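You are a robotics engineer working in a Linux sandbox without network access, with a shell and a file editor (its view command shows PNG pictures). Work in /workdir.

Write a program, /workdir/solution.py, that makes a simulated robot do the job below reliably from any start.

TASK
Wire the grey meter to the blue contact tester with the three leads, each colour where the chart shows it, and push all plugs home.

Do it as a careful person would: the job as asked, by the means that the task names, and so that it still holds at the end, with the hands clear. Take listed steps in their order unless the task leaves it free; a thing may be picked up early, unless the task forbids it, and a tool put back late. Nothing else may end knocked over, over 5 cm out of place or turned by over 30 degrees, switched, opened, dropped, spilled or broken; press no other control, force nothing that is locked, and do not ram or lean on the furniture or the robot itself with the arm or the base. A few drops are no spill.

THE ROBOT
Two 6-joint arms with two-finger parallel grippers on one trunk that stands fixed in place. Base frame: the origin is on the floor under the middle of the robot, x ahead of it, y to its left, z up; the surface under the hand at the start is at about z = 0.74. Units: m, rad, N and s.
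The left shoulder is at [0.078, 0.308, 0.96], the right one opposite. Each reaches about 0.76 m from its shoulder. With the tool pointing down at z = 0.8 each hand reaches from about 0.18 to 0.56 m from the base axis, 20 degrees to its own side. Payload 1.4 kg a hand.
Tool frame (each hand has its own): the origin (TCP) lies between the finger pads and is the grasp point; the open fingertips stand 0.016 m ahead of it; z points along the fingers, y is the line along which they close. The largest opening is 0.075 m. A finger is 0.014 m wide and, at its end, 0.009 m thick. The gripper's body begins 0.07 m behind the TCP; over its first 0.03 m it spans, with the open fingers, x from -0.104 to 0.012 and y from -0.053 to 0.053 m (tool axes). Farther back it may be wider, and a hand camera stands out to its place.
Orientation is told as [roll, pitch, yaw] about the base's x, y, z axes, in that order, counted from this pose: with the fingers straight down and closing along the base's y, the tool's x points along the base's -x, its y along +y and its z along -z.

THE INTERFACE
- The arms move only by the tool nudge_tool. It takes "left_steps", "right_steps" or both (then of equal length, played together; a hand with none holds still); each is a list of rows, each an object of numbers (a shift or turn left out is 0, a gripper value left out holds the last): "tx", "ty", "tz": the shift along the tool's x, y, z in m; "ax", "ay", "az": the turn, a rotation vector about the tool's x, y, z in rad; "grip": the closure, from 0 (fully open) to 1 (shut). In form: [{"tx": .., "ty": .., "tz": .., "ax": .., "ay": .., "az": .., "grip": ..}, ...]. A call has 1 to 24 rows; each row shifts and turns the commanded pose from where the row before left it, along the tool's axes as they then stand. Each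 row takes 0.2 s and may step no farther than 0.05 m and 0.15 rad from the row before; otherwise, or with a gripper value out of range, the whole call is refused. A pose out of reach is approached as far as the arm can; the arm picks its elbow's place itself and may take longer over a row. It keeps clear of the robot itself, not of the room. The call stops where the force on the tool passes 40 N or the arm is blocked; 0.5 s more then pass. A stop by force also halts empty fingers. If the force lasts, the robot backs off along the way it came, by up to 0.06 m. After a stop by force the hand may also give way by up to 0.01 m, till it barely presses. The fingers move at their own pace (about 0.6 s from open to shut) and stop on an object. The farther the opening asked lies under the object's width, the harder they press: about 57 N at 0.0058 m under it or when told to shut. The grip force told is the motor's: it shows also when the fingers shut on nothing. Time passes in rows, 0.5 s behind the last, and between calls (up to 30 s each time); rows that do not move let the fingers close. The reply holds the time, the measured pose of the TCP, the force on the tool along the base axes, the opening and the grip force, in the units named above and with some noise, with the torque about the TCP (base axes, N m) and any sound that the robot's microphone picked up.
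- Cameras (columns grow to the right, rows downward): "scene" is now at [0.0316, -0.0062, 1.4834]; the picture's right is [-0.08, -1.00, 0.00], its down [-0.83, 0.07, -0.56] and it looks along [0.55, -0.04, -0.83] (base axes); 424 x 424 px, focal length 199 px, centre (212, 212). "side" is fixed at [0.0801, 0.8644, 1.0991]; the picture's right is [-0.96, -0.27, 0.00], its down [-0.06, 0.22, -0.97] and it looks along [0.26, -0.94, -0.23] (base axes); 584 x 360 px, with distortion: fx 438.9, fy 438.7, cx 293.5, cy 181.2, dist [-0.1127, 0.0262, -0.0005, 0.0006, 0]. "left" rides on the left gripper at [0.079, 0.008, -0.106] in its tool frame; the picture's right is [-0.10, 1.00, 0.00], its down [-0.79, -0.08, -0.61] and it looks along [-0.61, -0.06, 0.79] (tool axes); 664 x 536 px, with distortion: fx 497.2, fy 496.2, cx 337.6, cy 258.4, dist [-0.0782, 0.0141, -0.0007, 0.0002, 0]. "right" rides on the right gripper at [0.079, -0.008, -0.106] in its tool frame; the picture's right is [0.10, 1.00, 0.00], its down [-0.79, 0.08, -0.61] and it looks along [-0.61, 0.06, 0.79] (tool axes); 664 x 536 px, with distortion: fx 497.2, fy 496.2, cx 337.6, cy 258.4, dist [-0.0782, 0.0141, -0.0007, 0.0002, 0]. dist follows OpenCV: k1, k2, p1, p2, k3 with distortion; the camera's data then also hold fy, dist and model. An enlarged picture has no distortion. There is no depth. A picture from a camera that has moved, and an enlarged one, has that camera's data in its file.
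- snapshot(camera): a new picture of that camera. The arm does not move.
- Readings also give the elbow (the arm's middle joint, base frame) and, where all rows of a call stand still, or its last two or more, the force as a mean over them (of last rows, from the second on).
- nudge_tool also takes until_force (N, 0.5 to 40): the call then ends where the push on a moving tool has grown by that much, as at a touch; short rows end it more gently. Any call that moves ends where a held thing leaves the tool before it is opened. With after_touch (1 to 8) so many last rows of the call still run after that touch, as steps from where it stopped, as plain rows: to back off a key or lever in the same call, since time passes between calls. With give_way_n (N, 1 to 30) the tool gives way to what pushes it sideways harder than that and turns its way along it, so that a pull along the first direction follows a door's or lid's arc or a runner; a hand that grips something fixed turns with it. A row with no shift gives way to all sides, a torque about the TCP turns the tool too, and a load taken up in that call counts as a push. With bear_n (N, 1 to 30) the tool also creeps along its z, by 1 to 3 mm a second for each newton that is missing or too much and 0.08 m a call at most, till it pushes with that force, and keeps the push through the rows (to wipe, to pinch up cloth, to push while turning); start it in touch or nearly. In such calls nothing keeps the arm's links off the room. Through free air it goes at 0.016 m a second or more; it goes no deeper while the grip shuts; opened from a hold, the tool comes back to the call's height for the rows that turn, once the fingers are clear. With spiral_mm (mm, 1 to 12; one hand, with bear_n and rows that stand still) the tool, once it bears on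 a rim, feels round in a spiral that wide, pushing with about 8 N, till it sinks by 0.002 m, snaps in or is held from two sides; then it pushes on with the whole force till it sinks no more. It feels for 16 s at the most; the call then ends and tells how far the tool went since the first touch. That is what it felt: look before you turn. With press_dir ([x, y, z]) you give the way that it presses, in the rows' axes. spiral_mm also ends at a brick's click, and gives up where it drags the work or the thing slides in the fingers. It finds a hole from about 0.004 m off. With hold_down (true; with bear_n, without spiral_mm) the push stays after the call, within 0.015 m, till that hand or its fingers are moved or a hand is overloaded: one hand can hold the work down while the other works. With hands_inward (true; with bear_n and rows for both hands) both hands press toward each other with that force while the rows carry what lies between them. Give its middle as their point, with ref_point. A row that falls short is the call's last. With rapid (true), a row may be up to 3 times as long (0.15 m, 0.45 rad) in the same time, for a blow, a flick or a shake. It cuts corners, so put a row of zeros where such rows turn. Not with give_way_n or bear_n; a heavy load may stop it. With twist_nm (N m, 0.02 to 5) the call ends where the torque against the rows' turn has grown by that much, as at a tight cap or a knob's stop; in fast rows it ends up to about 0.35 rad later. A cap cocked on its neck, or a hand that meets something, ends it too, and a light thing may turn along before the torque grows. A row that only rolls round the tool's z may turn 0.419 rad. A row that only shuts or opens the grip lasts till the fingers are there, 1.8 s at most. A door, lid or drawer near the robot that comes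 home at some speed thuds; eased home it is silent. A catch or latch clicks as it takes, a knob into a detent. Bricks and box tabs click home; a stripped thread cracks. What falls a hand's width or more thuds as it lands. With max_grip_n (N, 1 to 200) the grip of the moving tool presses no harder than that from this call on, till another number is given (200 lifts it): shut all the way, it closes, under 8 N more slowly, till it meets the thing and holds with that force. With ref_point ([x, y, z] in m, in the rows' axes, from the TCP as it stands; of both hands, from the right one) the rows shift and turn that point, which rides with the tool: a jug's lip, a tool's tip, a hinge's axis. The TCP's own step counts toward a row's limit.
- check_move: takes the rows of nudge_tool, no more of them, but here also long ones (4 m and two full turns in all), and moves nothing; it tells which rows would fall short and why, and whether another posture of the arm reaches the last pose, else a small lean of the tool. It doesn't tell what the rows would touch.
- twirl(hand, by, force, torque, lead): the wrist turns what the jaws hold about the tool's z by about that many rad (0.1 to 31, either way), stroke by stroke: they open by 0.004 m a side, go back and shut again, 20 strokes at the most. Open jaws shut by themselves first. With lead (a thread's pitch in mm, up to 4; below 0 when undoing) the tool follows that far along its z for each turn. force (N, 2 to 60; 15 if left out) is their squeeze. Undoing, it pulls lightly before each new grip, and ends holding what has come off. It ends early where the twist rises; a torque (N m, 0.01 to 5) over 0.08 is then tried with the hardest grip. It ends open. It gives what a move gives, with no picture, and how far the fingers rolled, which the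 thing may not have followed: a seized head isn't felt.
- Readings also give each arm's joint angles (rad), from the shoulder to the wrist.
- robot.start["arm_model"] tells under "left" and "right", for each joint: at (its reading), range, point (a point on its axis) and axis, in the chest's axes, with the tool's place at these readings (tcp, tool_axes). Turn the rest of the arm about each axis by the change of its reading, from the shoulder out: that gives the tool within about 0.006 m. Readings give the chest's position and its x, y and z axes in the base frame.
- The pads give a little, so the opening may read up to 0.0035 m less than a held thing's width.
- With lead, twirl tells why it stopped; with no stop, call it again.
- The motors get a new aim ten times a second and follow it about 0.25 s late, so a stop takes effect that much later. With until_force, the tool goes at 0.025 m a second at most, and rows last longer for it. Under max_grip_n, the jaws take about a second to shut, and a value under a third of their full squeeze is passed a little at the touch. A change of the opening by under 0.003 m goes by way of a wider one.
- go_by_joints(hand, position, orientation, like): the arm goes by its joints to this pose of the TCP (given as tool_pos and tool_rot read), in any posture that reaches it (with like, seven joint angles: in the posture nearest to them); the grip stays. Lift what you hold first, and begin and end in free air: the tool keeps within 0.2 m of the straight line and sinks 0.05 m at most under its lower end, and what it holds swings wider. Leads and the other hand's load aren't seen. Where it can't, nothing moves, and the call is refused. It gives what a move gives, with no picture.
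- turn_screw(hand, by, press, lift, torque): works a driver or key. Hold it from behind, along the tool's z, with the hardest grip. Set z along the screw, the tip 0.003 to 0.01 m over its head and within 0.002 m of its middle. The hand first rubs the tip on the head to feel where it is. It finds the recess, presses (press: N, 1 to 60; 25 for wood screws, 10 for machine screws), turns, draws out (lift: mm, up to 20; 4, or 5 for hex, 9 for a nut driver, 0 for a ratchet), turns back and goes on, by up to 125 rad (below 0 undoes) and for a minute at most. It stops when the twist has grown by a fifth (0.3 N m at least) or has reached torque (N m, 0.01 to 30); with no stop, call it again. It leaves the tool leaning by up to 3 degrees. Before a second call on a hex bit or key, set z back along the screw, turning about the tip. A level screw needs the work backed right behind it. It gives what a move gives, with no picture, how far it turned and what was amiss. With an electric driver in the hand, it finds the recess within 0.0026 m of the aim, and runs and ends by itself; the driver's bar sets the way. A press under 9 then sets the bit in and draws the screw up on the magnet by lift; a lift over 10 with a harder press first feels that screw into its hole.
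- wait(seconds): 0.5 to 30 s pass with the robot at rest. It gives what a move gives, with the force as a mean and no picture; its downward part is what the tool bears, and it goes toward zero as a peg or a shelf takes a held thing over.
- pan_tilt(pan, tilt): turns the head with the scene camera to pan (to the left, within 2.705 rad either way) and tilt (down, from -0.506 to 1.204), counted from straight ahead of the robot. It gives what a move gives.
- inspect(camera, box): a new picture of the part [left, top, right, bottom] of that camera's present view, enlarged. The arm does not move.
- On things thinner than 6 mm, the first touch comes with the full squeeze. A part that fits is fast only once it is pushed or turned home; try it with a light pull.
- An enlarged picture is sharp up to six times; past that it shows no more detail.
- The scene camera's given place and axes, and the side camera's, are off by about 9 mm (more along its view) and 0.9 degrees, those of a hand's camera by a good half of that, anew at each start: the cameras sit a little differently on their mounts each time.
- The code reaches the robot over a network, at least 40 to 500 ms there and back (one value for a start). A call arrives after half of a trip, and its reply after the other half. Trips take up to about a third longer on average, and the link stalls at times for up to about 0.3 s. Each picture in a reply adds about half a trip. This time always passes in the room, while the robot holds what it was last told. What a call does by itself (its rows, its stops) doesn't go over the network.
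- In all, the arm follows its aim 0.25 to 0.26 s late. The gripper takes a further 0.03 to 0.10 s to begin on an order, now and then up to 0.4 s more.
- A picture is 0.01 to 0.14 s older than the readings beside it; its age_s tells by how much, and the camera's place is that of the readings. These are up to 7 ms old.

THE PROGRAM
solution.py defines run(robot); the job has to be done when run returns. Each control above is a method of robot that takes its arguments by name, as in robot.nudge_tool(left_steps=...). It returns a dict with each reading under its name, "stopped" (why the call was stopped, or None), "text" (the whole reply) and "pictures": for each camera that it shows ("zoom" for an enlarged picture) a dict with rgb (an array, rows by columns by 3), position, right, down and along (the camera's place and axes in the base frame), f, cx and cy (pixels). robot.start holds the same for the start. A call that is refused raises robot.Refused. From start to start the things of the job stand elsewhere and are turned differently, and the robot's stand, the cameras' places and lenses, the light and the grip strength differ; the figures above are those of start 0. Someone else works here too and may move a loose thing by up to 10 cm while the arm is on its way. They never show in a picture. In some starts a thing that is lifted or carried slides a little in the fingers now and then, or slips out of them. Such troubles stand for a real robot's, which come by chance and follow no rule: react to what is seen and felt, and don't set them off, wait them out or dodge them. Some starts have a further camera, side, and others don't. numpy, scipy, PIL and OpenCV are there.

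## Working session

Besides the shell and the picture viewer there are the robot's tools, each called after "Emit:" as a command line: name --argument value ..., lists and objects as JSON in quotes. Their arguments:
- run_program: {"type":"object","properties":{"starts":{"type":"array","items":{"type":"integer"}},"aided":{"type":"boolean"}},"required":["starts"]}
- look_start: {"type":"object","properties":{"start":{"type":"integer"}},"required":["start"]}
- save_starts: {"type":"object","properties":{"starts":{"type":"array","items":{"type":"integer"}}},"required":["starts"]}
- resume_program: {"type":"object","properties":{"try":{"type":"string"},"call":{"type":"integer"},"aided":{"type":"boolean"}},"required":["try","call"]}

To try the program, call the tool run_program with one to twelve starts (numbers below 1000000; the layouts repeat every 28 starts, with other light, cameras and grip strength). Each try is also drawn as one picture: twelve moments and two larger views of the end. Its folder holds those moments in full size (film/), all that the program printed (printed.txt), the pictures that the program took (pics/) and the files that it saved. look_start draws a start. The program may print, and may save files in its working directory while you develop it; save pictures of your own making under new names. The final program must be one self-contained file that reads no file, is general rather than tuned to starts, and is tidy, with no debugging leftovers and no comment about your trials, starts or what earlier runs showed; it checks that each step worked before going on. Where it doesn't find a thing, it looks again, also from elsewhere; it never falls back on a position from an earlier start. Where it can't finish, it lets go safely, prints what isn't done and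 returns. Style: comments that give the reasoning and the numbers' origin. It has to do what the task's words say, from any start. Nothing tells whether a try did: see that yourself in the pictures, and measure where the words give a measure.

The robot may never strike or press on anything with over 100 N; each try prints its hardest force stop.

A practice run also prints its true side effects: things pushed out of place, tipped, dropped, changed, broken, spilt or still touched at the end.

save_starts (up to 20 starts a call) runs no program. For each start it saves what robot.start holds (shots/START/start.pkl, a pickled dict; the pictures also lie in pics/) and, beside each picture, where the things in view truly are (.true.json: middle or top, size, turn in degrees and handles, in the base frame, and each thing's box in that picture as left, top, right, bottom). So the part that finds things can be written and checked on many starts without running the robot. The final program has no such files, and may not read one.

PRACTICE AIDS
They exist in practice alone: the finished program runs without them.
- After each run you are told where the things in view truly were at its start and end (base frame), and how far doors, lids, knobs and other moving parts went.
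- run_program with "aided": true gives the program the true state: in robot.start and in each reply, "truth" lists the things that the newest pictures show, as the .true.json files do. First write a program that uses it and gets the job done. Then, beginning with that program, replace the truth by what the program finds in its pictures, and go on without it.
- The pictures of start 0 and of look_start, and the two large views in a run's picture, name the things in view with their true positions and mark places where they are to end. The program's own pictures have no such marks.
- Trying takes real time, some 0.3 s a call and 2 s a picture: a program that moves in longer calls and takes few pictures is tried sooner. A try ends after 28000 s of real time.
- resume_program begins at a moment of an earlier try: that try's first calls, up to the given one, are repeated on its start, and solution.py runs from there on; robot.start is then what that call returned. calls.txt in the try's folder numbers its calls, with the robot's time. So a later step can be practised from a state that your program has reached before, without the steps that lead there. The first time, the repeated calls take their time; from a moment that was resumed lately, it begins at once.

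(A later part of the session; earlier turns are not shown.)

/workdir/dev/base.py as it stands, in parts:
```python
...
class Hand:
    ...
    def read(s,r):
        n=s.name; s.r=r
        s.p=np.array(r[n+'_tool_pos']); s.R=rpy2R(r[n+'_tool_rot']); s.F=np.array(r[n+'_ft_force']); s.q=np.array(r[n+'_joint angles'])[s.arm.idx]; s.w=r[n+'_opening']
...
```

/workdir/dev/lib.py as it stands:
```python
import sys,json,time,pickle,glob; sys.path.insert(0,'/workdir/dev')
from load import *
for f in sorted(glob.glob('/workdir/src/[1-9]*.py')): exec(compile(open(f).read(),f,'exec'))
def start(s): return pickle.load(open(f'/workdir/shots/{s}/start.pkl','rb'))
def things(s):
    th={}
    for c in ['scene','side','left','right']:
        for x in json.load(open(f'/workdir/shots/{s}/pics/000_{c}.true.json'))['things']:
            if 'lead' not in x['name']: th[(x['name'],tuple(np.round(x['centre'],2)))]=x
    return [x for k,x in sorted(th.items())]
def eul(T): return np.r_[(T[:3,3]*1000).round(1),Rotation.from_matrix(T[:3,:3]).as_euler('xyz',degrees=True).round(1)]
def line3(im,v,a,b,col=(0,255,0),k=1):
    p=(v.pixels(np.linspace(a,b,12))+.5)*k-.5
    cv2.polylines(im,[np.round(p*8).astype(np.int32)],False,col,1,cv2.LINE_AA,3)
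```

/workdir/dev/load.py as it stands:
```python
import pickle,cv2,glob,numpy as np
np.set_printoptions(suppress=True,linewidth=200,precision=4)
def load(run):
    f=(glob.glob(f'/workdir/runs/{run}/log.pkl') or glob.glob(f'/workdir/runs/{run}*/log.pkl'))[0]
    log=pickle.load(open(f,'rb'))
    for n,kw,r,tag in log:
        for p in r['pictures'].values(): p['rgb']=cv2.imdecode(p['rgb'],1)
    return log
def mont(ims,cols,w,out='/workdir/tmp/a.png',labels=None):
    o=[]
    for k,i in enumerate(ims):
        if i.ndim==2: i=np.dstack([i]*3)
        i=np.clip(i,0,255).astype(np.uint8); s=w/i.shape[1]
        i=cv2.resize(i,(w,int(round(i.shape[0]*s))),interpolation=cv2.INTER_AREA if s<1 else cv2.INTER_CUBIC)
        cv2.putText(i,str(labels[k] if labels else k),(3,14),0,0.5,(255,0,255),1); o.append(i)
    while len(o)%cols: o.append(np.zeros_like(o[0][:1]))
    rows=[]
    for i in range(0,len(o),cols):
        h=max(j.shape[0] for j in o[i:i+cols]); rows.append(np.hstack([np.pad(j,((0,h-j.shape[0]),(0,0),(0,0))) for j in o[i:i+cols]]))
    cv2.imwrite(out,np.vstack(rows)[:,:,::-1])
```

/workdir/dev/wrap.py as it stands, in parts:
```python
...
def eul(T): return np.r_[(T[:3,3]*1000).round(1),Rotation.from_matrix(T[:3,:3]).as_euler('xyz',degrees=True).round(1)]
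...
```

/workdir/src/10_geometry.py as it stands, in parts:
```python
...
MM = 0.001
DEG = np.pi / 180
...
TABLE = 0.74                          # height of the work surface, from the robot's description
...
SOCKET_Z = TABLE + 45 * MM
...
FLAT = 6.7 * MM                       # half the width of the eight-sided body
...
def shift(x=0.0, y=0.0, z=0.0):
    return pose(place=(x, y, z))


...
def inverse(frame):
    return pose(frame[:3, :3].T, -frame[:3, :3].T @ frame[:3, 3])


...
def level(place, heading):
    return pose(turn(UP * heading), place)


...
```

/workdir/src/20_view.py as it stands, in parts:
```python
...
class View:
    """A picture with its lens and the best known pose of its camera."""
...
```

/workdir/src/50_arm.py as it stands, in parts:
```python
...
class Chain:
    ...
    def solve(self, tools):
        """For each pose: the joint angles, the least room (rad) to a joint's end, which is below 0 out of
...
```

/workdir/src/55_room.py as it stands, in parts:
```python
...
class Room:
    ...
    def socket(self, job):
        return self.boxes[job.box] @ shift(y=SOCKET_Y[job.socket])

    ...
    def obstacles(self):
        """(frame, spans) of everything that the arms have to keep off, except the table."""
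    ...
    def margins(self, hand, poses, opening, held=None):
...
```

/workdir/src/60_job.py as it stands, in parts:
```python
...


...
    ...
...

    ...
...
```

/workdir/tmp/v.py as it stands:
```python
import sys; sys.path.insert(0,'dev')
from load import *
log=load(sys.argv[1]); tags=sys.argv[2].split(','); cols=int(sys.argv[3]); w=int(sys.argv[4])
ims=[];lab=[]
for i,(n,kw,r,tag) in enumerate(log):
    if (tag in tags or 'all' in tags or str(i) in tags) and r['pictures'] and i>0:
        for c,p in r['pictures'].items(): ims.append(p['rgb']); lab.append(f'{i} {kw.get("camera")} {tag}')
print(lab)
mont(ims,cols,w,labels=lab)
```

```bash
        """For each pose: the room in the joints (rad), and the gap (m) between arm and obstacles."""
        poses, points = np.asarray(poses), hand_points(opening)
        if held is not None:
            points = np.vstack([points, apply(held, PLUG)])
        _, room, links = hand.chain.solve(hand.as_read(poses))
        points = np.concatenate([points @ poses[:, :3, :3].transpose(0, 2, 1) + poses[:, None, :3, 3], links], 1)
        radii, gap = np.r_[np.zeros(points.shape[1] - len(ARM_RADII)), ARM_RADII], np.inf
        for frame, spans in self.obstacles():
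            local, (low, high) = apply(inverse(frame), points), np.transpose(spans)
            x, y, z = np.moveaxis(np.maximum(low - local, local - high), -1, 0)
            gap = np.minimum(gap, (np.maximum(np.maximum(x, y), z) - radii).min(1))
        return room, gap, (points[..., 2] - radii).min(1) - TABLE

    def strain(self, hand, poses, opening, least=5 * MM):
        """0 where the arm can take all these poses with ease, up to 2 where it just can, else infinite."""
        if hand.chain.solve(hand.as_read(poses))[1].min() < 0.03:
            return np.inf
        room, gap, _ = (margin.min() for margin in self.margins(hand, poses, opening))
        return np.inf if gap < least else max(1 - room / 0.2, 0) + max(1 - gap / (25 * MM), 0)

    def way(self, hand, goal):
        """Legs of poses from the hand to the goal: straight up, across by the joints and straight down,
        at the lowest height that keeps 30 mm off everything, or as far off as the two ends are."""
        best = (-np.inf, None)
        for height in TABLE + np.array([0, 0.07, 0.11, 0.15, 0.2, 0.26, 0.33]):
            tops = [shift(z=max(height - end[2, 3], 0)) @ end for end in (hand.pose, goal)]
            angles = hand.chain.solve(hand.as_read(tops))[0]
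            count = int(max(distance(*tops) / 0.03, np.ptp(angles, axis=0).max() / 0.1)) + 2
            across = np.array([hand.chain.forward(step)[0] for step in np.linspace(*angles, count)])
            across[:, :3, :3], across[:, 2, 3] = hand.tilt @ across[:, :3, :3], across[:, 2, 3] - hand.sag
            poses = [*np.linspace(hand.pose, tops[0], 6), *across, *np.linspace(tops[1], goal, 6)]
            room, gap, above = self.margins(hand, poses, hand.opening, hand.held)
            spare = min(gap.min() - min(gap[0], gap[-1], 30 * MM), above[6:-6].min() - 30 * MM)
            if room.min() > min(room[0], 0) - 0.001 and spare > best[0]:
                best = spare, [[tops[0]], across[1:], [goal]], gap.min() - min(gap[0], gap[-1], 3 * MM)
                if spare > -MM:
                    break
        if best[1] is None or best[2] < -MM:
            raise Trouble(f"no free way for the {hand.side} arm")
        return best[1]

    def travel(self, hand, goal):
        """Each leg is a call of its own, because the arm cuts corners within a call."""
        for leg, step in zip(self.way(hand, goal), (25 * MM, 45 * MM, 20 * MM)):
            if len(leg) > 1 or distance(leg[0], hand.pose) > 8 * MM:
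                hand.move(*leg, step=step)


E
python3 - <<'E'
p='/workdir/src/45_survey.py'; s=open(p).read()
a=s.index('def box_corners'); b=s.index('def enlarged')
s=s[:a]+'''def box_spans(name, margin=0.0):
    return ((-margin, BOX_DEPTH + margin), (-BOX_HALF_WIDTH - margin, BOX_HALF_WIDTH + margin),
            (TABLE - SOCKET_Z, BOX_TOP[name] + margin))


def box_corners(name, frame, margin=0.0):
    return apply(frame, cuboid(*box_spans(name, margin)))


'''+s[b:]
open(p,'w').write(s)
E
cat > src/60_job.py <<'E'
# ---------------------------------------------------------------- grasps

Job = collections.namedtuple("Job", "colour box socket")
# grasp: the tool in the plug's frame once the fingers are shut; skew: by how much the hand comes down turned
# from that; direct: whether the plug can go into its socket in this grasp.
Plan = collections.namedtuple("Plan", "cost hand grasp skew opening direct")

OPENING = 22 * MM                     # 4 mm to spare on each side of a plug, and clear of the next socket
HOLDING = (10.5 * MM, 13.8 * MM)      # a plug held by its flats reads 12 mm


def grasp_at(lean, back):
    """The tool in a lying plug's frame, so far behind the body's front, with its tips just off the table."""
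    axes = leaning(lean)
    lowest = min((axes @ tip)[2] for tip in (TIP, TIP * [-1, 1, 1]))
    return pose(axes, [-back, 0, 0.5 * MM - FLAT - lowest])


def plugging_grasps(box):
    """Grasps in which the plug goes home while the fingers stay 2.7 mm off the face. Leaning by more than 45
    degrees puts the camera on the table; by less, the fingers' steps push the pads off the plug's rear."""
    for lean in np.array([45] if box == "meter" else [40, 45, 35]) * DEG:
        points = apply(grasp_at(lean, 0), FINGER)
        yield grasp_at(lean, points[points[:, 2] < BOX_TOP[box] + 5 * MM, 0].max() + 2.7 * MM)


def carrying_grasps():
    """Grasps round the body's middle, from either end, that only serve to lay a plug somewhere else."""
    for lean, way in itertools.product(np.array([0, 15, 30, 45, -8]) * DEG, (0, np.pi)):
        yield level([-BODY / 2, 0, 0], way) @ grasp_at(lean, TIP[2] * np.sin(lean))


def skewed(grasp, skew):
    """The grasp turned about the place where the pads meet the plug. Shutting turns the plug to them."""
    pads = apply(grasp, [0, 0, 10 * MM]) * [1, 1, 0]
    return level(pads, skew) @ shift(*-pads) @ grasp


def above(frame, *heights):
    return [shift(z=height * MM) @ frame for height in heights]


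def around(plug, margin):
    return apply(plug, cuboid((REAR - TAIL - margin, margin), (-FLAT - margin, FLAT + margin), (-FLAT, FLAT)))


# ---------------------------------------------------------------- the job

class Wiring:
    ROUNDS = 22                       # six plugs, and plenty to spare for moving them and trying again

    def __init__(self, robot):
        self.robot = robot
        self.hands = [Hand(robot, side) for side in ("left", "right")]
        self.room = Room(self.hands)
        self.jobs = []
        self.head_error = np.zeros(3)     # where the head sees the boxes, less where the hands do
        self.ground = None                # the table as the head saw it last
        self.loose = {}                   # colour: the frames of its plugs that lie on the table
        self.failures = []                # (colour, frame, whether a plug was there) of picks that failed

    def open_jobs(self):
        return [job for job in self.jobs if job not in self.room.seated]

    # ------------------------------------------------------------ getting to know the room

    def park(self, roll=90 * DEG):
        """Raise both hands out of the head's view, with their cameras turned inward by roll. They swing
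        inward only, since a wall may stand close beside the robot."""
        for hand, inward in zip(self.hands, (-1, 1)):
            base = hand.chain.points[0]
            bearing = np.arctan2(*(hand.chain.tool[:3, 3] - base)[1::-1])
            goal = level([*base[:2], 1.3], inward * np.clip(inward * bearing, 0, 15 * DEG)) \
                @ pose(leaning(75 * DEG) @ turn([0, 0, inward * roll]), [0.31, 0, 0])
            if np.abs(hand.pose - goal).max() < 0.03:
                continue
            if self.room.wall is None:
                ends = hand.chain.solve([hand.read, goal])[0]
                hand.move(*[hand.chain.forward(angles)[0] for angles in np.linspace(*ends, 13)[1:]], step=45 * MM)
            else:
                self.room.travel(hand, goal)

    def find_boxes(self):
        """The boxes, the wall and the chart, as the head sees them. True once all are known."""
        room = self.room
        whole = View(self.robot.snapshot(camera="scene")["pictures"]["scene"])
        # Both the tester and the chart's panel are blue; thrown onto the table the tester is the nearer.
        patches = [whole.on_plane(patch[0], UP * SOCKET_Z, UP) for patch in blue_patches(whole.rgb)]
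        if not patches:
            return False
        near = min(patches, key=np.linalg.norm)
        view = enlarged(self.robot, apply(level(near, np.arctan2(near[1], near[0])),
                                          cuboid((-0.25, 0.1), (-0.3, 0.4), (-0.045, 0))))
        room.boxes = boxes_in(view, near)
        if len(room.boxes) < 2:
            return False
        meter, tester = room.boxes["meter"], room.boxes["tester"]
        middle = level([*(meter + tester)[:2, 3] / 2, TABLE], heading_of(meter + tester))
        patch, _ = view.flatten(grid(middle, 0, np.arange(-0.14, -0.03, 0.005), 1, np.arange(-0.2, 0.2, 0.005)))
        wall = wall_in(view, middle, np.median(patch, axis=(0, 1)))
        room.wall = middle @ shift(y=-0.7) if wall is None else wall
        room.middle = level(middle[:3, 3], heading_of(room.wall))
        if not self.jobs:
            frame = room.middle @ shift(0.2)                  # the chart hangs just behind the boxes
            chart = chart_in(enlarged(self.robot, apply(frame, cuboid((0, 0), (-0.35, 0.35), (0.15, 0.45)))), frame)
            self.jobs = [Job(colour, box, socket) for colour, sockets in (chart or {}).items()
                         for box, socket in zip(("meter", "tester"), sockets)]
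        return bool(self.jobs)

    def study_face(self, hand, name):
        """Look at a bare face from close by. This levels the hand and keeps the face's pattern."""
        room, box = self.room, self.room.boxes[name]
        stations = [box @ level([0, side, 0], swing * DEG) @ pose(leaning(lean * DEG), [-0.11, 0, height])
                    for lean, height in ((35, 0.11), (25, 0.14)) for swing in (0, 15, -15, 30, -30)
                    for side in (0, 0.04, -0.04)]
        strains = [room.strain(hand, [station], hand.opening, 20 * MM) + 0.02 * i for i, station in enumerate(stations)]
        for i in np.argsort(strains)[:3]:
            if strains[i] == np.inf:
                return None
            room.travel(hand, stations[i])
            if not hand.mount_known:
                hand.find_mount(hand.look())
            view = hand.look(apply(box, cuboid((0, 0), (-0.14, 0.14), (-0.06, 0.05))))
            for _, frame, pixels in socket_rows(view, box[:3, 3], 0.17):
                frame = fit_rings(view, frame, pixels) if face_name(view, frame) == name else None
                if frame is not None:
                    room.faces.setdefault(name, Face(view, frame))
                    return hand.level_on(frame, heading_of(box))
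        raise Trouble(f"the {hand.side} hand does not see the {name}'s sockets")

    def get_ready(self):
        """Find the boxes, read the chart, and level each hand on the box on its side. Where only one arm
        reaches the boxes, it studies both."""
        room = self.room
        for hand in self.hands:
            hand.find_mount(View(self.robot.start["pictures"][hand.side]))
        pan, tilt = self.robot.start["head pan, tilt"]
        for roll, aside in ((90, 0), (45, 0.15), (0, -0.15), (90, 0.6), (90, -0.6), (90, 0)):
            try:
                self.park(roll * DEG)
                if aside or room.boxes:
                    self.robot.pan_tilt(pan=pan + aside, tilt=tilt)
                for hand in self.hands:
                    if not hand.mount_known:
                        hand.find_mount(hand.look())
                if not self.find_boxes():
                    continue
                errors = {}
                for name, hands in (("meter", self.hands), ("tester", self.hands[::-1])):
                    for hand in hands:
                        seen = self.study_face(hand, name)
                        if seen is not None:
                            errors[name], room.boxes[name] = (room.boxes[name] - seen)[:3, 3], seen
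                            self.park()
                            break
                # The head's error is much the same for both boxes, unless one was moved meanwhile.
                if len(errors) == 2 and np.linalg.norm(errors["meter"] - errors["tester"]) < 35 * MM:
                    self.head_error = (errors["meter"] + errors["tester"]) / 2
                    room.wall, room.middle = (shift(*-self.head_error) @ frame for frame in (room.wall, room.middle))
                    return True
            except Trouble as trouble:
                print(f"Looking again: {trouble}.")
        return False

    def survey(self):
        """Check that the boxes and the seated plugs are still in place, and find the loose plugs."""
        room = self.room
        self.park()
        view = enlarged(self.robot, apply(room.middle, cuboid((-0.28, 0.14), (-0.47, 0.47), (0, 0))))
        view.frame = shift(*-self.head_error) @ view.frame
        for name, frame in room.boxes.items():
            seen = room.faces[name].search(view, frame)
            if seen is not None:
                place = view.on_plane(view.pixels(seen[:3, 3]), UP * SOCKET_Z, UP)
                if np.linalg.norm(place - frame[:3, 3]) > 20 * MM:
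                    room.boxes[name] = level(place, heading_of(seen))
        self.ground = Ground(view, (room.middle @ shift(-0.05))[:3, 3], 0.5, room)
        for colour in COLOURS:
            found = [frame for score, frame in self.ground.plugs(colour) if score > 0.6 and not any(
                other == colour and not real and distance(frame, place) < 10 * MM
                for other, place, real in self.failures)]
            self.loose[colour] = found[:sum(job.colour == colour for job in self.open_jobs())]

    # ------------------------------------------------------------ planning

    def plugging_strain(self, hand, job, grasp):
        socket = self.room.socket(job)
        poses = [socket @ shift(-back * MM, 0, up * MM) @ grasp for back, up in ((0, 0), (35, 0), (45, 60))]
        return self.room.strain(hand, poses, OPENING, MM)

    def picking(self, hand, plug, grasp, direct):
        """The best plan to take a lying plug into this grasp."""
        plans = []
        for skew in np.array([0, 10, -10, 20, -20, 30, -30, 40, -40]) * DEG:
            if plans and min(plan.cost for plan in plans) < abs(skew) / (12 * DEG):
                break
            opening = OPENING + 20 * MM * abs(np.sin(skew))   # a skewed plug takes more room between the pads
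            strain = self.room.strain(hand, above(plug @ skewed(grasp, skew), 0, 40, 80), opening)
            plans.append(Plan(strain + abs(skew) / (12 * DEG), hand, grasp, skew, opening, direct))
        return min(plans, key=lambda plan: plan.cost)

    def plan(self, job, plug, hands, direct_only=False):
        """The best way to pick up a plug for this job; None if there is none."""
        plans = []
        for hand in hands:
            for rank, grasp in enumerate(plugging_grasps(job.box)):
                strain = self.plugging_strain(hand, job, grasp) + 0.15 * rank
                if strain < np.inf:
                    plan = self.picking(hand, plug, grasp, True)
                    plans.append(plan._replace(cost=plan.cost + strain))
        if not direct_only and min((plan.cost for plan in plans), default=np.inf) > 3:
            for hand, grasp in itertools.product(hands, carrying_grasps()):
                plan = self.picking(hand, plug, grasp, False)
                plans.append(plan._replace(cost=plan.cost + 4.5))
        return min((plan for plan in plans if plan.cost < np.inf), key=lambda plan: plan.cost, default=None)

    def choose(self):
        """(job, plug, plan) to go on with: a plug that lies clear of other leads and has not failed before,
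        and of these one near the middle, where the leads of seated plugs will come to hang."""
        options, hands = [], [hand for hand in self.hands if hand.levelled]
        for colour, plugs in self.loose.items():
            def leftward(frame):
                return (inverse(self.room.middle) @ frame)[1, 3]
            jobs = sorted((job for job in self.open_jobs() if job.colour == colour),
                          key=lambda job: leftward(self.room.socket(job)))
            if len(plugs) < len(jobs):
                jobs = jobs[-1:] if plugs and leftward(plugs[0]) > 0 else jobs
            for job, plug in zip(jobs, sorted(plugs, key=leftward)):
                plan = self.plan(job, plug, hands)
                if plan is not None:
                    litter = sum(self.ground.litter(plug, ((-40 * MM, -10 * MM), span))
                                 for span in ((11 * MM, 22 * MM), (-22 * MM, -11 * MM)))
                    failed = sum(distance(plug, place) < 30 * MM for _, place, _ in self.failures)
                    options.append((0.3 * plan.cost + 12 * litter + 2 * abs(leftward(plug)) + 3 * failed,
                                    job, plug, plan))
        return min(options, key=lambda option: option[0])[1:] if options else None

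    def free_spot(self, hand, job):
        """A pose on the bare table at which this hand can lay its plug, and from which it can be plugged in."""
        room, grasp, spots = self.room, inverse(hand.held), []
        for x, y, heading in itertools.product((-0.06, -0.09, -0.12), np.arange(-0.3, 0.31, 0.03), range(-60, 61, 20)):
            spot = room.middle @ level([x, y, FLAT], heading * DEG)
            litter = self.ground.litter(spot, ((-50 * MM, 15 * MM), (-25 * MM, 25 * MM)))
            spots.append((20 * litter + abs(heading) / 60 + 4 * distance(spot, hand.pose), spot))
        best = (np.inf, None)
        for cost, spot in sorted(spots, key=lambda spot: spot[0]):
            if cost > best[0]:
                break
            cost += room.strain(hand, above(spot @ grasp, 0, 40), OPENING, 15 * MM)
            if cost < best[0] and min(gap_to(spot, name, frame) for name, frame in room.boxes.items()) > 35 * MM:
                plan = self.plan(job, spot, [other for other in self.hands if other.levelled], True)
                best = min(best, (cost + (8 if plan is None else plan.cost), spot), key=lambda option: option[0])
        return best[1]

    # ------------------------------------------------------------ picking and laying down

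    def see_plug(self, hand, colour, plug, reach):
        """The pose of the lying plug of this colour that the hand's camera shows within reach of this one."""
        view = hand.look(around(plug, reach))
        ground = Ground(view, apply(plug, [-BODY / 2, 0, 0]), reach + 50 * MM, self.room)
        match = colour_match(view.rgb, ground.table, colour)
        for _, frame in ground.plugs(colour):
            if distance(frame, plug) < 1.5 * reach:
                frame, outline, _ = fit_plug(view, match, frame, [0.15, 0.1, 0.3, 0.03, 0.03, 0.012],
                                             np.array([4, 2.5, 1.2, 0.7, 0.5, 0.4]) * MM)
                trace("see", colour, eul(frame), outline)
                if outline > 0.4:
                    return level(frame[:3, 3], heading_of(frame))
        return None

    def pick(self, job, plug, plan):
        """Take up the plug. Returns the plan that was carried out."""
        hand, first = plan.hand, plug
        self.failures.append((job.colour, first, True))
        hand.grip(plan.opening)
        for height, reach in ((80, 50 * MM), (40, 20 * MM)):
            self.room.travel(hand, *above(plug @ skewed(plan.grasp, plan.skew), height))
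            plug = self.see_plug(hand, job.colour, plug, reach)
            if plug is None:
                self.failures[-1] = (job.colour, first, height < 80)
                raise Trouble(f"the {job.colour} plug is not where the head saw it")
            if height == 80:
                plan = self.plan(job, plug, [hand])
                if plan is None:
                    raise Trouble(f"the {job.colour} plug is out of reach")
                hand.grip(plan.opening)
        trace("plan", plan.direct, plan.cost, plan.skew / DEG, eul(plan.grasp))
        target = plug @ skewed(plan.grasp, plan.skew)
        hand.settle(*above(target, 18), 2 * MM)
        hand.lower(target)
        low = hand.pose[2, 3] - target[2, 3]
        hand.grip(0)
        trace("grip", low * 1000, hand.opening * 1000, hand.force)
        if not HOLDING[0] < hand.opening < HOLDING[1]:
            hand.grip(plan.opening + 4 * MM)
            raise Trouble(f"the fingers did not get the {job.colour} plug by its flats")
        hand.held = inverse(shift(z=low) @ plan.grasp)
        hand.move(*above(hand.pose, 45))
        self.check_held(hand, job.colour)
        self.failures.pop()
        return plan

    def check_held(self, hand, colour):
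        """Measure how the plug sits in the fingers; it may have slid or slipped out."""
        view = hand.look(around(hand.pose @ hand.held, 8 * MM))
        if hand.opening < HOLDING[0]:
            hand.held = None
            raise Trouble(f"the {colour} plug slipped out of the fingers")
        hand.held = held_plug(view, hand.pose, hand.held, hand.opening)
        trace("held", eul(inverse(hand.held)))

    def lay_down(self, hand, job):
        spot = self.free_spot(hand, job)
        if spot is None:
            raise Trouble("there is no free place for the plug")
        target = spot @ inverse(hand.held)
        self.room.travel(hand, *above(target, 40))
        hand.settle(*above(target, 15), 2 * MM)
        hand.lower(target)
        hand.grip(OPENING + 4 * MM)
        hand.held = None
        hand.move(*above(hand.pose, 45))

    # ------------------------------------------------------------ plugging in

    def see_socket(self, hand, job, reach):
        """Bring the box's frame and the hand's levelling up to date from the face."""
        box, face = self.room.boxes[job.box], self.room.faces[job.box]
        view = hand.look()
        seen = face.track(view, box, reach)
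        if seen is None:
            seen = face.search(view, box)
            seen = None if seen is None else face.track(view, seen, 12 * MM)
        if seen is None:
            raise Trouble(f"the {job.box}'s face is not in sight")
        trace("face", eul(inverse(box) @ seen))
        moved = distance(seen, box) > 25 * MM
        self.room.boxes[job.box] = hand.level_on(seen, heading_of(seen if moved else box))
        return moved

    def push(self, hand, socket):
        """Push the plug along its axis, harder where it does not go on, until it snaps home. It slides with
        5 to 10 N and snaps at about 14 N; at 31 N the box would slide. Returns (snapped, depth)."""
        grasp, force, snapped = inverse(hand.held), 2, False
        lead = (hand.aim - hand.read)[:3, 3]
        depth = (inverse(socket) @ hand.pose @ hand.held)[0, 3]
        while not snapped and force <= (20 if depth > 3 * MM - PIN else 9) and depth < 4 * MM:
            goal = socket @ shift(depth + MM)
            hand.press(goal @ grasp, goal[:3, 3], socket[:3, 0] * force, lead)
            place = (inverse(socket) @ hand.pose @ hand.held)[:3, 3]
            trace("push", force, place * 1000, hand.force, hand.heard)
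            if place[0] < 1.5 * MM - PIN:                     # not yet in the hole: keep the pin before it
                lead = lead - 0.5 * socket[:3, 1:3] @ place[1:]
            force += 2 * (place[0] - depth < 0.8 * MM)
            depth, snapped = place[0], "snap" in hand.heard
        goal = socket @ shift(depth)
        hand.press(goal @ grasp, goal[:3, 3], -2 * socket[:3, 0], lead)       # the joints' friction keeps some push
        return snapped, depth

    def plug_in(self, hand, job):
        room = self.room

        def station(back, left=0.0, up=0.0):
            return room.socket(job) @ shift(-back * MM, left * MM, up * MM) @ inverse(hand.held)
        room.travel(hand, station(45, up=60))
        if self.see_socket(hand, job, 20 * MM):
            room.travel(hand, station(45, up=60))
            self.see_socket(hand, job, 10 * MM)
        self.check_held(hand, job.colour)
        if room.strain(hand, [station(35), station(8)], hand.opening, MM) == np.inf:
            raise Trouble(f"the {job.colour} plug cannot go in as it is held")
        hand.move(station(35))
        self.see_socket(hand, job, 10 * MM)
        # The hole takes a pin from about 1.5 mm off. Should it stand on the rim, try round that place.
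        for left, up in ((0, 0), (0, 0), (0, 1.5), (0, -1.5), (1.5, 0), (-1.5, 0)):
            hand.settle(station(21), MM)
            self.check_held(hand, job.colour)
            self.see_socket(hand, job, 6 * MM)
            hand.settle(station(17, left, up), 0.5 * MM)
            snapped, depth = self.push(hand, room.socket(job) @ shift(0, left * MM, up * MM))
            if depth > 3 * MM - PIN:
                break
        else:
            hand.move(station(35))
            raise Trouble(f"the {job.colour} plug does not find its hole")
        hand.grip(OPENING)
        grasp, hand.held = inverse(hand.held), None
        room.seated.add(job)
        hand.move(room.socket(job) @ shift(-15 * MM, 0, 45 * MM) @ grasp, step=10 * MM)
        print(f"The {job.colour} plug is in the {job.box}'s socket {job.socket + 1}.", snapped, depth)

    # ------------------------------------------------------------ the whole

    def let_go(self, hand, job):
        """After a trouble: lay down what the hand still holds, and free the fingers."""
        try:
            if hand.held is not None:
                self.lay_down(hand, job)
        except Trouble as trouble:
            print(f"Letting go where the hand is: {trouble}.")
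        hand.held = None
        if hand.opening < OPENING - 2 * MM:
            hand.grip(OPENING)

    def work(self):
        if not self.get_ready():
            print("Not done: the boxes or the chart were not found, so nothing is wired.")
            return
        for _ in range(self.ROUNDS):
            self.survey()
            choice = self.choose()
            if choice is None:
                break
            job, plug, plan = choice
            trace("JOB", job, plan.hand.side, eul(plug), plan.direct, plan.cost)
            try:
                if self.pick(job, plug, plan).direct:
                    self.plug_in(plan.hand, job)
                else:
                    self.lay_down(plan.hand, job)
            except Trouble as trouble:
                print(f"Trying again: {trouble}.")
                self.let_go(plan.hand, job)
        for job in self.open_jobs():
            print(f"Not done: the {job.colour} plug is not in the {job.box}'s socket {job.socket + 1}.")


def run(robot):
    Wiring(robot).work()
E
python3 - <<'E'
p='/workdir/src/10_geometry.py'; s=open(p).read()
s=s.replace('import itertools','import collections\nimport itertools'); open(p,'w').write(s)
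p='/workdir/src/55_room.py'; s=open(p).read()
s=s.replace('class Room:','''def gap_to(frame, name, box):
    """How far a frame's origin lies outside a box's footprint."""
    local, (low, high) = (inverse(box) @ frame)[:2, 3], np.transpose(box_spans(name)[:2])
    return np.maximum(low - local, local - high).max()


class Room:'''); open(p,'w').write(s)
p='/workdir/src/40_plugs.py'; s=open(p).read()
s=s.rstrip('\n')+'''


def held_plug(view, tool, held, opening):
    return held


'''
open(p,'w').write(s)
E
cat > dev/wrap.py <<'E'


# ---- development wrapper
import pickle,time,traceback
_R=[None]; _T=[]
def eul(T): return np.r_[(T[:3,3]*1000).round(1),Rotation.from_matrix(T[:3,:3]).as_euler('xyz',degrees=True).round(1)]
def trace(*a):
    s=' '.join(f'{x:.2f}' if isinstance(x,float) else str(x) for x in a)
    _T.append(f'[{len(_R[0].log)-1}] '+s)
_look=Hand.look
def _look2(self,at=None):
    import sys
    _R[0].tag=sys._getframe(1).f_code.co_name
    v=_look(self,at); _R[0].log[-1][2]['state']=dict(frame=v.frame,pose=self.pose,held=self.held,opening=self.opening,tilt=self.tilt,sag=self.sag,side=self.side,boxes=dict(_R[1].room.boxes),job=_R[2]); _R[0].tag=''; return v
Hand.look=_look2
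_pick=Wiring.pick
def _pick2(self,job,plug,plan):
    _R[2]=tuple(job); return _pick(self,job,plug,plan)
Wiring.pick=_pick2
_print=print
def print(*a): trace('PRINT',*a); _print(*[f'{x:.4f}' if isinstance(x,float) else x for x in a]) if not str(a[0]).startswith('The ') else None
def run(robot):
    np.set_printoptions(suppress=True,linewidth=200,precision=1)
    robot=Logged(robot); W=Wiring(robot); _R[:]=[robot,W,None]; t=time.process_time()
    try: W.work()
    except Exception: _print(traceback.format_exc()[-700:])
    finally:
        _print('seated',len(W.room.seated),'cpu %.0f'%(time.process_time()-t)); robot.dump(); open('trace.txt','w').write('\n'.join(_T)+'\n')
        pickle.dump(dict(boxes=W.room.boxes,wall=W.room.wall,middle=W.room.middle,head=W.head_error,faces={k:f.__dict__ for k,f in W.room.faces.items()}),open('room.pkl','wb'))
E
cat > build.sh <<'E'
#!/bin/sh
cd /workdir; cat src/[0-9]*.py dev/logger.py dev/wrap.py > solution.py; python3 -m py_compile solution.py; python3 -m pyflakes solution.py 2>/dev/null
E
chmod +x build.sh; ./build.sh; wc solution.py
```

```text
 1422  9507 75970 solution.py
```

```bash
cd /workdir && cat > tmp/plan1.py <<'E'
exec(open('dev/lib.py').read())
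np.set_printoptions(precision=0)
def trace(*a): pass
class R: pass
def world(s):
    r=R(); r.start=start(s); W=Wiring(r); T=things(s); room=W.room
    whole=View(r.start['pictures']['scene'])
    for n in('meter','tester'):
        t=[x for x in T if n in x['name']]
        if t: f=level(t[0]['centre'],(t[0]['yaw']+90)*DEG)@shift(-.065); f[2,3]=SOCKET_Z; room.boxes[n]=f
    if 'meter' not in room.boxes: room.boxes['meter']=room.boxes['tester']@shift(0,.235)
    m,t=room.boxes['meter'],room.boxes['tester']; h={1:-45,16:-48,20:-45,24:-45,8:48}.get(s,0)
    room.middle=level([*(m+t)[:2,3]/2,TABLE],h*DEG); room.wall=room.middle@shift(y=-.39)
    for H in W.hands: H.levelled=True
    W.jobs=[Job(c,b,i) for c,ss in dict(red=(0,1),yellow=(1,3),black=(3,0)).items() for b,i in zip(('meter','tester'),ss)]
    P=[(x['name'].split()[0],level([*x['centre'][:2],TABLE+FLAT],(x['yaw']+90)*DEG)@shift(.0135)) for x in T if 'plug' in x['name']]
    return W,P
if __name__=='__main__':
  for s in range(28):
    W,P=world(s); out=f'{s}: '; t0=time.time()
    for c,f in P:
        job=[j for j in W.jobs if j.colour==c and j.box==('meter' if (inverse(W.room.middle)@f)[1,3]>0 else 'tester')][0]
        p=W.plan(job,f,W.hands)
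        out+=f'{c[0]}{job.box[0]}:'+('NONE ' if p is None else f"{p.hand.side[0]}{'' if p.direct else 'R'}{np.degrees(np.arccos(-p.grasp[2,2])):.0f}/{p.skew/DEG:.0f}({p.cost:.1f}) ")
        if p is None or not p.direct:
            if all(W.plugging_strain(H,job,g)==np.inf for H in W.hands for g in plugging_grasps(job.box)): out+='NOSOCKET '
    print(out,round(time.time()-t0,1))
E
python3 tmp/plan1.py
```

```text
0: bt:r40/0(0.9) bm:l45/0(1.1) rt:r40/0(1.7) rm:l45/0(0.9) ym:l45/20(3.1) yt:r40/0(0.9)  0.2
1: bt:r40/20(3.2) bm:r45/0(0.9) rt:r40/0(0.9) rm:r45/0(0.9) yt:rR30/-10(5.8) NOSOCKET ym:r45/30(3.9)  0.5
2: bt:r40/0(0.9) bm:NONE rt:r40/0(0.9) rm:l45/0(0.9) ym:l45/0(0.9) yt:r40/0(0.9)  0.2
3: bm:lR0/0(4.5) bt:r40/0(1.6) rm:l45/0(0.9) rt:r40/0(1.1) yt:r40/-30(4.1) ym:l45/0(0.9)  0.4
4: bt:r40/0(0.9) bm:l45/0(0.9) rm:l45/0(0.9) rt:r40/0(1.6) yt:r40/0(0.9) ym:l45/0(0.9)  0.1
5: bt:r40/0(1.0) bm:l45/0(0.9) rm:l45/0(0.9) yt:r40/0(0.9) ym:l45/0(0.9)  0.1
6: bm:l45/0(0.9) bt:r40/0(1.0) rm:l45/0(0.9) ym:l45/0(0.9) yt:r40/0(0.9)  0.1
7: bt:r40/0(0.9) bm:l45/0(0.9) rm:l45/0(0.9) rt:r40/0(1.3) ym:l45/10(2.4) yt:r40/0(0.9)  0.1
8: bm:l45/0(0.9) bt:NONE rm:l45/-20(3.5) rt:l45/-10(2.2) ym:l45/10(1.7) yt:NONE  0.4
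9: bm:l45/0(0.9) bt:r40/0(0.9) rt:r40/0(1.2) rm:l45/0(1.4) ym:l45/0(1.4) yt:r40/0(0.9)  0.1
10: bt:r40/0(0.9) bm:l45/0(0.9) rm:l45/0(0.9) rt:r40/0(0.9) yt:NONE ym:NONE  0.4
11: bt:r40/0(0.9) bm:l45/0(0.9) rm:l45/0(0.9) rt:r40/0(0.9) ym:l45/0(1.1) yt:r40/0(0.9)  0.1
12: bt:r40/0(0.9) bm:l45/0(0.9) rt:r40/0(1.5) rm:l45/0(1.3) yt:r40/0(0.9) ym:l45/0(0.9)  0.1
13: bm:lR0/0(4.5) bt:r40/0(0.9) rm:l45/0(0.9) rt:r40/0(1.1) yt:r40/0(1.2) ym:l45/0(0.9)  0.2
14: bt:r40/0(0.9) bm:l45/0(0.9) rt:r40/0(0.9) rm:l45/0(0.9) yt:r40/0(0.9) ym:l45/0(0.9)  0.1
15: bt:r40/0(0.9) bm:l45/0(0.9) rm:l45/0(0.9) rt:r40/0(1.6) ym:lR0/0(4.5) yt:r40/0(0.9)  0.2
16: bt:r40/0(1.5) bm:NONE rt:rR8/0(4.5) rm:r45/0(1.7) yt:rR8/-10(6.1) NOSOCKET ym:r45/0(0.9)  0.5
17: bm:l45/0(0.9) bt:r40/0(1.5) rt:r40/0(1.0) rm:l45/0(1.2) yt:r40/0(0.9) ym:l45/0(0.9)  0.1
18: bt:r40/0(0.9) bm:l45/0(1.0) rm:l45/-10(2.4) rt:NONE yt:r40/0(0.9) ym:NONE  0.4
19: bt:r40/0(1.0) bm:l45/0(0.9) rm:l45/0(0.9) rt:r40/0(1.0) ym:l45/0(0.9) yt:NONE  0.4
20: bt:rR8/-40(8.6) bm:r45/0(0.9) rm:r45/40(5.0) yt:rR30/-40(8.4) NOSOCKET ym:r45/0(0.9)  0.4
21: bt:r40/0(1.0) bm:l45/0(0.9) rt:r40/0(0.9) rm:l45/0(0.9) yt:r40/0(0.9) ym:l45/0(0.9)  0.1
22: bm:l45/20(3.2) bt:r40/0(0.9) rm:l45/0(0.9) yt:r40/0(1.1) ym:l45/0(0.9)  0.2
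23: bt:r40/0(0.9) bm:l45/0(0.9) rm:l45/20(3.1) rt:r45/0(1.2) ym:l45/0(0.9) yt:r40/0(0.9)  0.2
24: bt:r40/-10(2.4) bm:r45/0(2.0) rt:r40/0(0.9) rm:r45/0(0.9) yt:rR15/20(6.6) NOSOCKET ym:r45/0(0.9)  0.2
25: bt:r40/0(1.4) bm:NONE rt:r40/0(0.9) rm:l45/0(0.9) ym:l45/0(1.3) yt:r40/0(1.7)  0.2
26: bm:l45/0(0.9) bt:r40/0(0.9) rt:r40/0(1.4) rm:NONE ym:l45/-10(2.5)  0.2
27: bm:lR8/0(4.8) bt:l40/0(0.9) rm:lR8/30(8.3) rt:r40/-10(2.5) ym:l45/0(1.4) yt:r40/0(0.9)  0.4
```

Emit:
run_program --starts '[14]' --aided true

```text
start 14: the program ran to its end; ended at 129 s after 70 calls; force stops 0; side effects: none; picture: runs/012_start14/film.png
truly, at the start (base frame, m): black test lead middle [0.335, -0.039, 0.743]; black plug middle [0.418, 0.162, 0.747], turned -93.0 degrees; black plug middle [0.399, -0.248, 0.747], turned -93.0 degrees; yellow test lead middle [0.362, 0.07, 0.742]; yellow plug middle [0.481, 0.313, 0.747], turned -93.0 degrees; yellow plug middle [0.449, -0.186, 0.747], turned -94.0 degrees; red test lead middle [0.319, -0.036, 0.743]; red plug middle [0.452, 0.254, 0.747], turned -92.0 degrees; red plug middle [0.446, -0.333, 0.747], turned -91.0 degrees; grey meter middle [0.573, 0.082, 0.798], turned -87.0 degrees; blue contact tester middle [0.595, -0.152, 0.789], turned -91.0 degrees
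truly, at the end (base frame, m): black test lead middle [0.335, -0.039, 0.743]; black plug middle [0.418, 0.162, 0.747], turned -93.0 degrees; black plug middle [0.399, -0.248, 0.747], turned -93.0 degrees; yellow test lead middle [0.362, 0.07, 0.742]; yellow plug middle [0.481, 0.313, 0.747], turned -93.0 degrees; yellow plug middle [0.449, -0.186, 0.747], turned -94.0 degrees; red test lead middle [0.32, -0.036, 0.743]; red plug middle [0.452, 0.254, 0.747], turned -92.0 degrees; red plug middle [0.448, -0.334, 0.747], turned -89.0 degrees; blue contact tester middle [0.595, -0.152, 0.789], turned -91.0 degrees
Trying again: the yellow plug is not where the head saw it.
Trying again: the black plug is not where the head saw it.
Trying again: the black plug is not where the head saw it.
Trying again: the red plug is not where the head saw it.
Trying again: the fingers did not get the red plug by its flats.
Traceback (most recent call last):
  File "solution.py", line 1418, in run
    try: W.work()
         ~~~~~~^^
  File "solution.py", line 1358, in work
    self.survey()
    ~~~~~~~~~~~^^
  File "solution.py", line 1116, in survey
    self.park()
    ~~~~~~~~~^^
  File "solution.py", line 1029, in park
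    self.room.travel(hand, goal)
    ~~~~~~~~~~~~~~~~^^^^^^^^^^^^
  File "solution.py", line 946, in travel
    hand.move(*leg, step=step)
    ~~~~~~~~~^^^^^^^^^^^^^^^^^
  File "solution.py", line 754, in move
    raise Trouble(f"the {self.side} arm did not get where it was sent")
<run_path>.Trouble: the right arm did not get where it was sent

seated 0 cpu 26
```

```bash
cd /workdir && cat runs/012_start14/trace.txt | cut -c1-170; python3 tmp/v.py 012_start14 see_plug,study_face 5 360; python3 - <<'E'
import sys; sys.path.insert(0,'/workdir/dev')
from load import *
log=load('012_start14')
for i in (-3,-2,-1):
    n,kw,r,t=log[i]; print(n,len(kw.get('right_steps',[])),r['right_tool_pos'],r['right_joint angles'],[l for l in r['text'].split('\n') if not l.startswith(('left','right_','right j','chest','head','t:'))])
E
```

```text
[19] JOB Job(colour='yellow', box='tester', socket=3) right [ 466.3 -187.5  746.7    0.     0.     0. ] True 0.89
[22] see yellow [ 434.1 -185.   747.8   -0.7   -0.8  176.4] 0.90
[25] PRINT Trying again: the yellow plug is not where the head saw it.
[30] JOB Job(colour='black', box='meter', socket=3) right [ 414.3 -248.5  746.7    0.     0.     0. ] True 0.89
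[33] PRINT Trying again: the black plug is not where the head saw it.
[38] JOB Job(colour='black', box='meter', socket=3) left [435.1 153.  746.7   0.    0.  -10. ] True 0.89
[41] PRINT Trying again: the black plug is not where the head saw it.
[46] JOB Job(colour='red', box='meter', socket=0) left [470.3 248.5 746.7   0.    0.    0. ] True 0.89
[49] PRINT Trying again: the red plug is not where the head saw it.
[54] JOB Job(colour='red', box='tester', socket=1) right [ 461.3 -334.5  746.7    0.     0.     0. ] True 0.89
[57] see red [ 432.5 -332.4  745.4    3.    -0.8  178.7] 0.95
[60] see red [ 457.5 -332.5  752.6    0.     0.4   -0.4] 0.97
[60] plan False 4.50 0.00 [-14.5   0.    8.3 180.    0.   -0. ]
[67] grip 9.19 0.00 [-2.1 -0.5 11.4]
[68] PRINT Trying again: the fingers did not get the red plug by its flats.
['11 left study_face', '14 right study_face', '22 right see_plug', '25 right see_plug', '33 right see_plug', '41 left see_plug', '49 left see_plug', '57 right see_plug', '60 right see_plug']
nudge_tool 1 [0.4387, -0.3203, 0.7648] [-0.176, 0.632, 0.0, 1.915, 0.623, 1.527, 2.044] []
nudge_tool 7 [0.4328, -0.3312, 0.8089] [-0.19, 0.682, 0.0, 1.614, 0.92, 1.567, 1.105] []
nudge_tool 17 [0.4117, -0.2608, 1.117] [-0.272, 0.311, 0.0, 1.15, 1.525, 0.805, 0.569] ['right hand out of reach, approached as far as the arm can: row 11 (row 11: joint 4 at its end (1 is at the shoulder); short by 0.017 m and 0.052 rad)', 'the right forearm leant on something, up to 21 N']
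```

View /workdir/tmp/a.png

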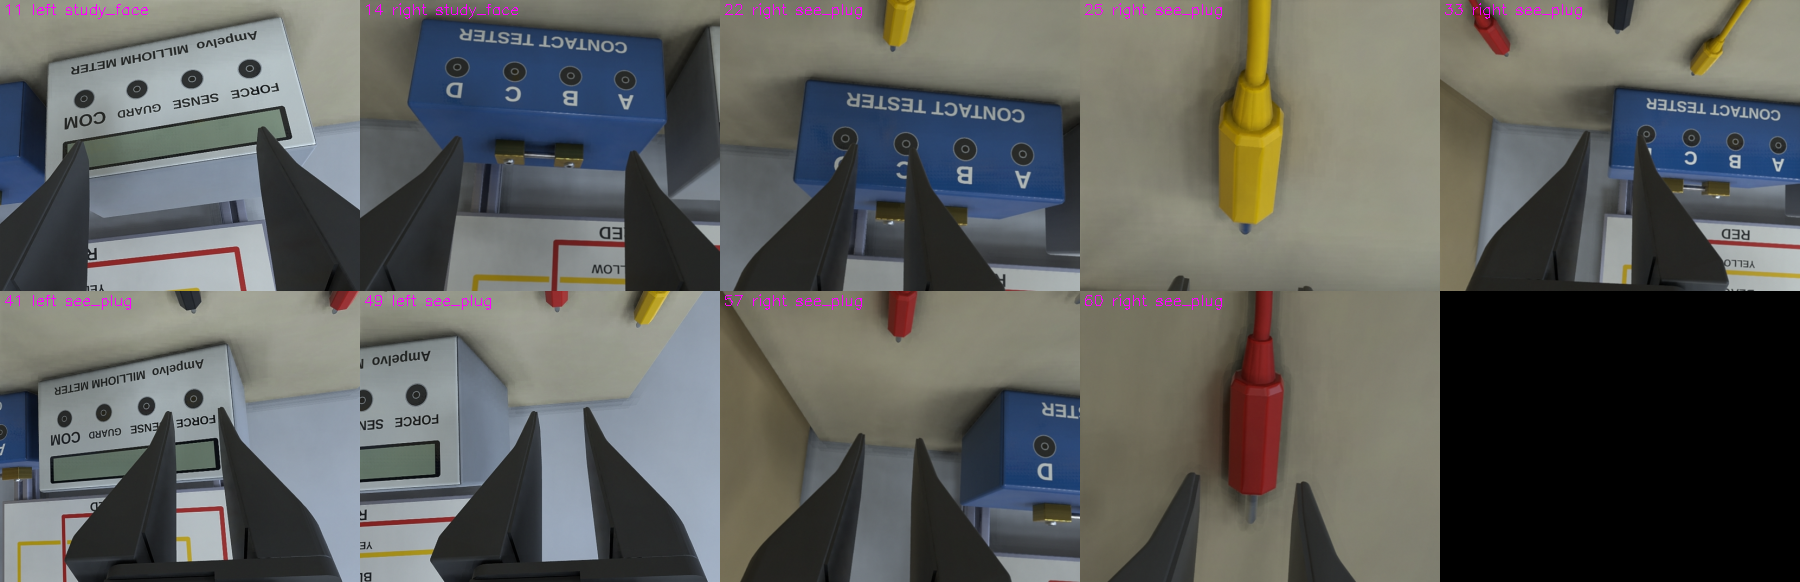

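```bash
cd /workdir && cat > tmp/plan2.py <<'E'
__name__='x'
exec(open('tmp/plan1.py').read())
np.set_printoptions(precision=2)
def why(W,H,p,opening=OPENING):
    room=W.room; obs=room.obstacles(); out=[]
    A,r,_=H.chain.solve([p]); lim=H.chain.limits; j=np.minimum(A[0]-lim[:,0],lim[:,1]-A[0]).argmin()
    for k,o in enumerate(obs):
        room.obstacles=lambda:[o]; g=room.margins(H,[p],opening)[1][0]
        if g<.012: out.append(f"{['plate','wall','back','shL','shR','meter','tester'][k]} {g*1000:.0f}")
    del room.obstacles
    return f'[room {r[0]:.2f} j{j+1} '+' '.join(out)+']'
for s in (1,16,20,24):
    W,P=world(s); H=W.hands[1]; S=W.room.socket(Job('y','tester',3)); print(s,eul(S))
    for g in plugging_grasps('tester'):
        print('  ',np.degrees(np.arccos(-g[2,2])).round(),*[why(W,H,S@shift(-b*MM,0,u*MM)@g) for b,u in((0,0),(20,0),(35,0),(45,60),(20,60))])
for s in (2,8,10,16,18,19,25,26):
    W,P=world(s)
    for c,f in P:
        job=[j for j in W.jobs if j.colour==c and j.box==('meter' if (inverse(W.room.middle)@f)[1,3]>0 else 'tester')][0]
        if W.plan(job,f,W.hands) is None: print(s,c,job.box,eul(inverse(W.room.boxes[job.box])@f)[[0,1,5]],[why(W,H,f@next(plugging_grasps(job.box))) for H in W.hands])
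E
python3 tmp/plan2.py; grep -h "out of reach" -r runs/011_start20/printed.txt | head -3; cat runs/011_start20/printed.txt | tail -3 | cut -c1-200
```

```text
1 [ 319.4 -542.2  785.     0.     0.   -49. ]
   40.0 [room 0.41 j3 plate 7 tester 3] [room 0.33 j3 plate -6] [room 0.28 j3 plate -16] [room 0.36 j3 plate 8] [room 0.44 j3 plate 8]
   45.0 [room 0.33 j3 plate 7 tester 3] [room 0.26 j3 plate -6 shR 11] [room 0.20 j3 plate -11 shR 7] [room 0.27 j3 plate -4] [room 0.36 j3 plate 4]
   35.0 [room 0.49 j3 plate 9 tester 3] [room 0.41 j3 plate -4] [room 0.36 j3 plate -13] [room 0.44 j3 ] [room 0.52 j3 ]
16 [ 304.3 -531.8  785.     0.     0.   -45. ]
   40.0 [room 0.33 j3 plate -17 meter 3] [room 0.26 j3 plate -24] [room 0.20 j3 plate -24] [room 0.29 j3 plate 8] [room 0.37 j3 plate 8]
   45.0 [room 0.26 j3 plate -12 shR 6 meter 3] [room 0.18 j3 plate -21 shR 7] [room 0.12 j3 plate -24 shR 1] [room 0.21 j3 plate -4 shR 10] [room 0.29 j3 plate -4]
   35.0 [room 0.42 j3 plate -13 meter 3] [room 0.34 j3 plate -22] [room 0.28 j3 plate -24] [room 0.37 j3 ] [room 0.46 j3 ]
20 [ 274.4 -516.2  785.     0.     0.   -49. ]
   40.0 [room 0.21 j3 plate -24 tester 3] [room 0.14 j3 plate -24 shR 1] [room 0.08 j3 plate -25 shR -9] [room 0.21 j3 plate 8 shR -5] [room 0.27 j3 plate 8]
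   45.0 [room 0.13 j3 plate -24 shR 3 tester 3] [room 0.06 j3 plate -24 shR -11] [room 0.01 j3 plate -24 shR -21] [room 0.13 j3 plate -4 shR -6] [room 0.19 j3 plate -4 shR 10]
   35.0 [room 0.29 j3 plate -22 tester 3] [room 0.22 j3 plate -24] [room 0.16 j3 plate -24 shR 3] [room 0.28 j3 shR -4] [room 0.35 j3 ]
24 [ 287.3 -531.1  785.     0.     0.   -46. ]
   40.0 [room 0.29 j3 plate -24 tester 3] [room 0.21 j3 plate -24 shR 11] [room 0.15 j3 plate -24 shR -0] [room 0.26 j3 plate 8 shR 11] [room 0.33 j3 plate 8]
   45.0 [room 0.21 j3 plate -17 shR 7 tester 3] [room 0.13 j3 plate -24 shR -1] [room 0.07 j3 plate -24 shR -12] [room 0.18 j3 plate -4 shR 10] [room 0.25 j3 plate -4 shR 10]
   35.0 [room 0.37 j3 plate -20 tester 3] [room 0.29 j3 plate -24] [room 0.23 j3 plate -24] [room 0.34 j3 ] [room 0.41 j3 ]
2 black meter [ 41.6 128.3 -10. ] ['[room 0.99 j3 meter -10]', '[room -0.39 j3 meter -10]']
8 black tester [  46.  -155.2   16. ] ['[room -0.33 j3 ]', '[room -0.52 j3 ]']
8 yellow tester [  26.2 -207.5   10. ] ['[room -0.46 j3 wall 6]', '[room -0.45 j3 wall 6]']
10 yellow tester [  63.7 -127.7   -2. ] ['[room -1.12 j3 tester -13]', '[room 0.80 j3 tester -13]']
10 yellow meter [ 89.2 153.9  -4. ] ['[room 0.64 j2 meter 3]', '[room -0.12 j3 meter 3]']
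16 black meter [ 51.9 129.9 -15. ] ['[room -0.55 j3 tester -10]', '[room 0.05 j3 tester -10]']
18 red tester [  47.4 -216.4    3. ] ['[room -1.90 j3 wall -8]', '[room 0.55 j5 wall -8]']
18 yellow meter [ 76.9 131.2 -12. ] ['[room 0.74 j2 meter -11]', '[room 0.19 j2 meter -11]']
19 yellow tester [  84.  -205.8   29. ] ['[room -1.42 j3 wall -16]', '[room 0.94 j3 wall -16]']
25 black meter [-12.8  59.2 -12. ] ['[room 0.90 j3 tester -3]', '[room -0.07 j3 tester -3]']
26 red meter [ 77.4 137.4 -11. ] ['[room 0.90 j3 tester -6]', '[room -0.53 j3 tester -6]']
    n=np.ceil((hi-lo)/125).astype(int); size=int(np.ceil(((hi-lo)/n).max()))+2
                                             ~~~^^^^^^^^^^^^^^^^^^^^^^^^^^^^
ValueError: cannot convert float NaN to integer
```

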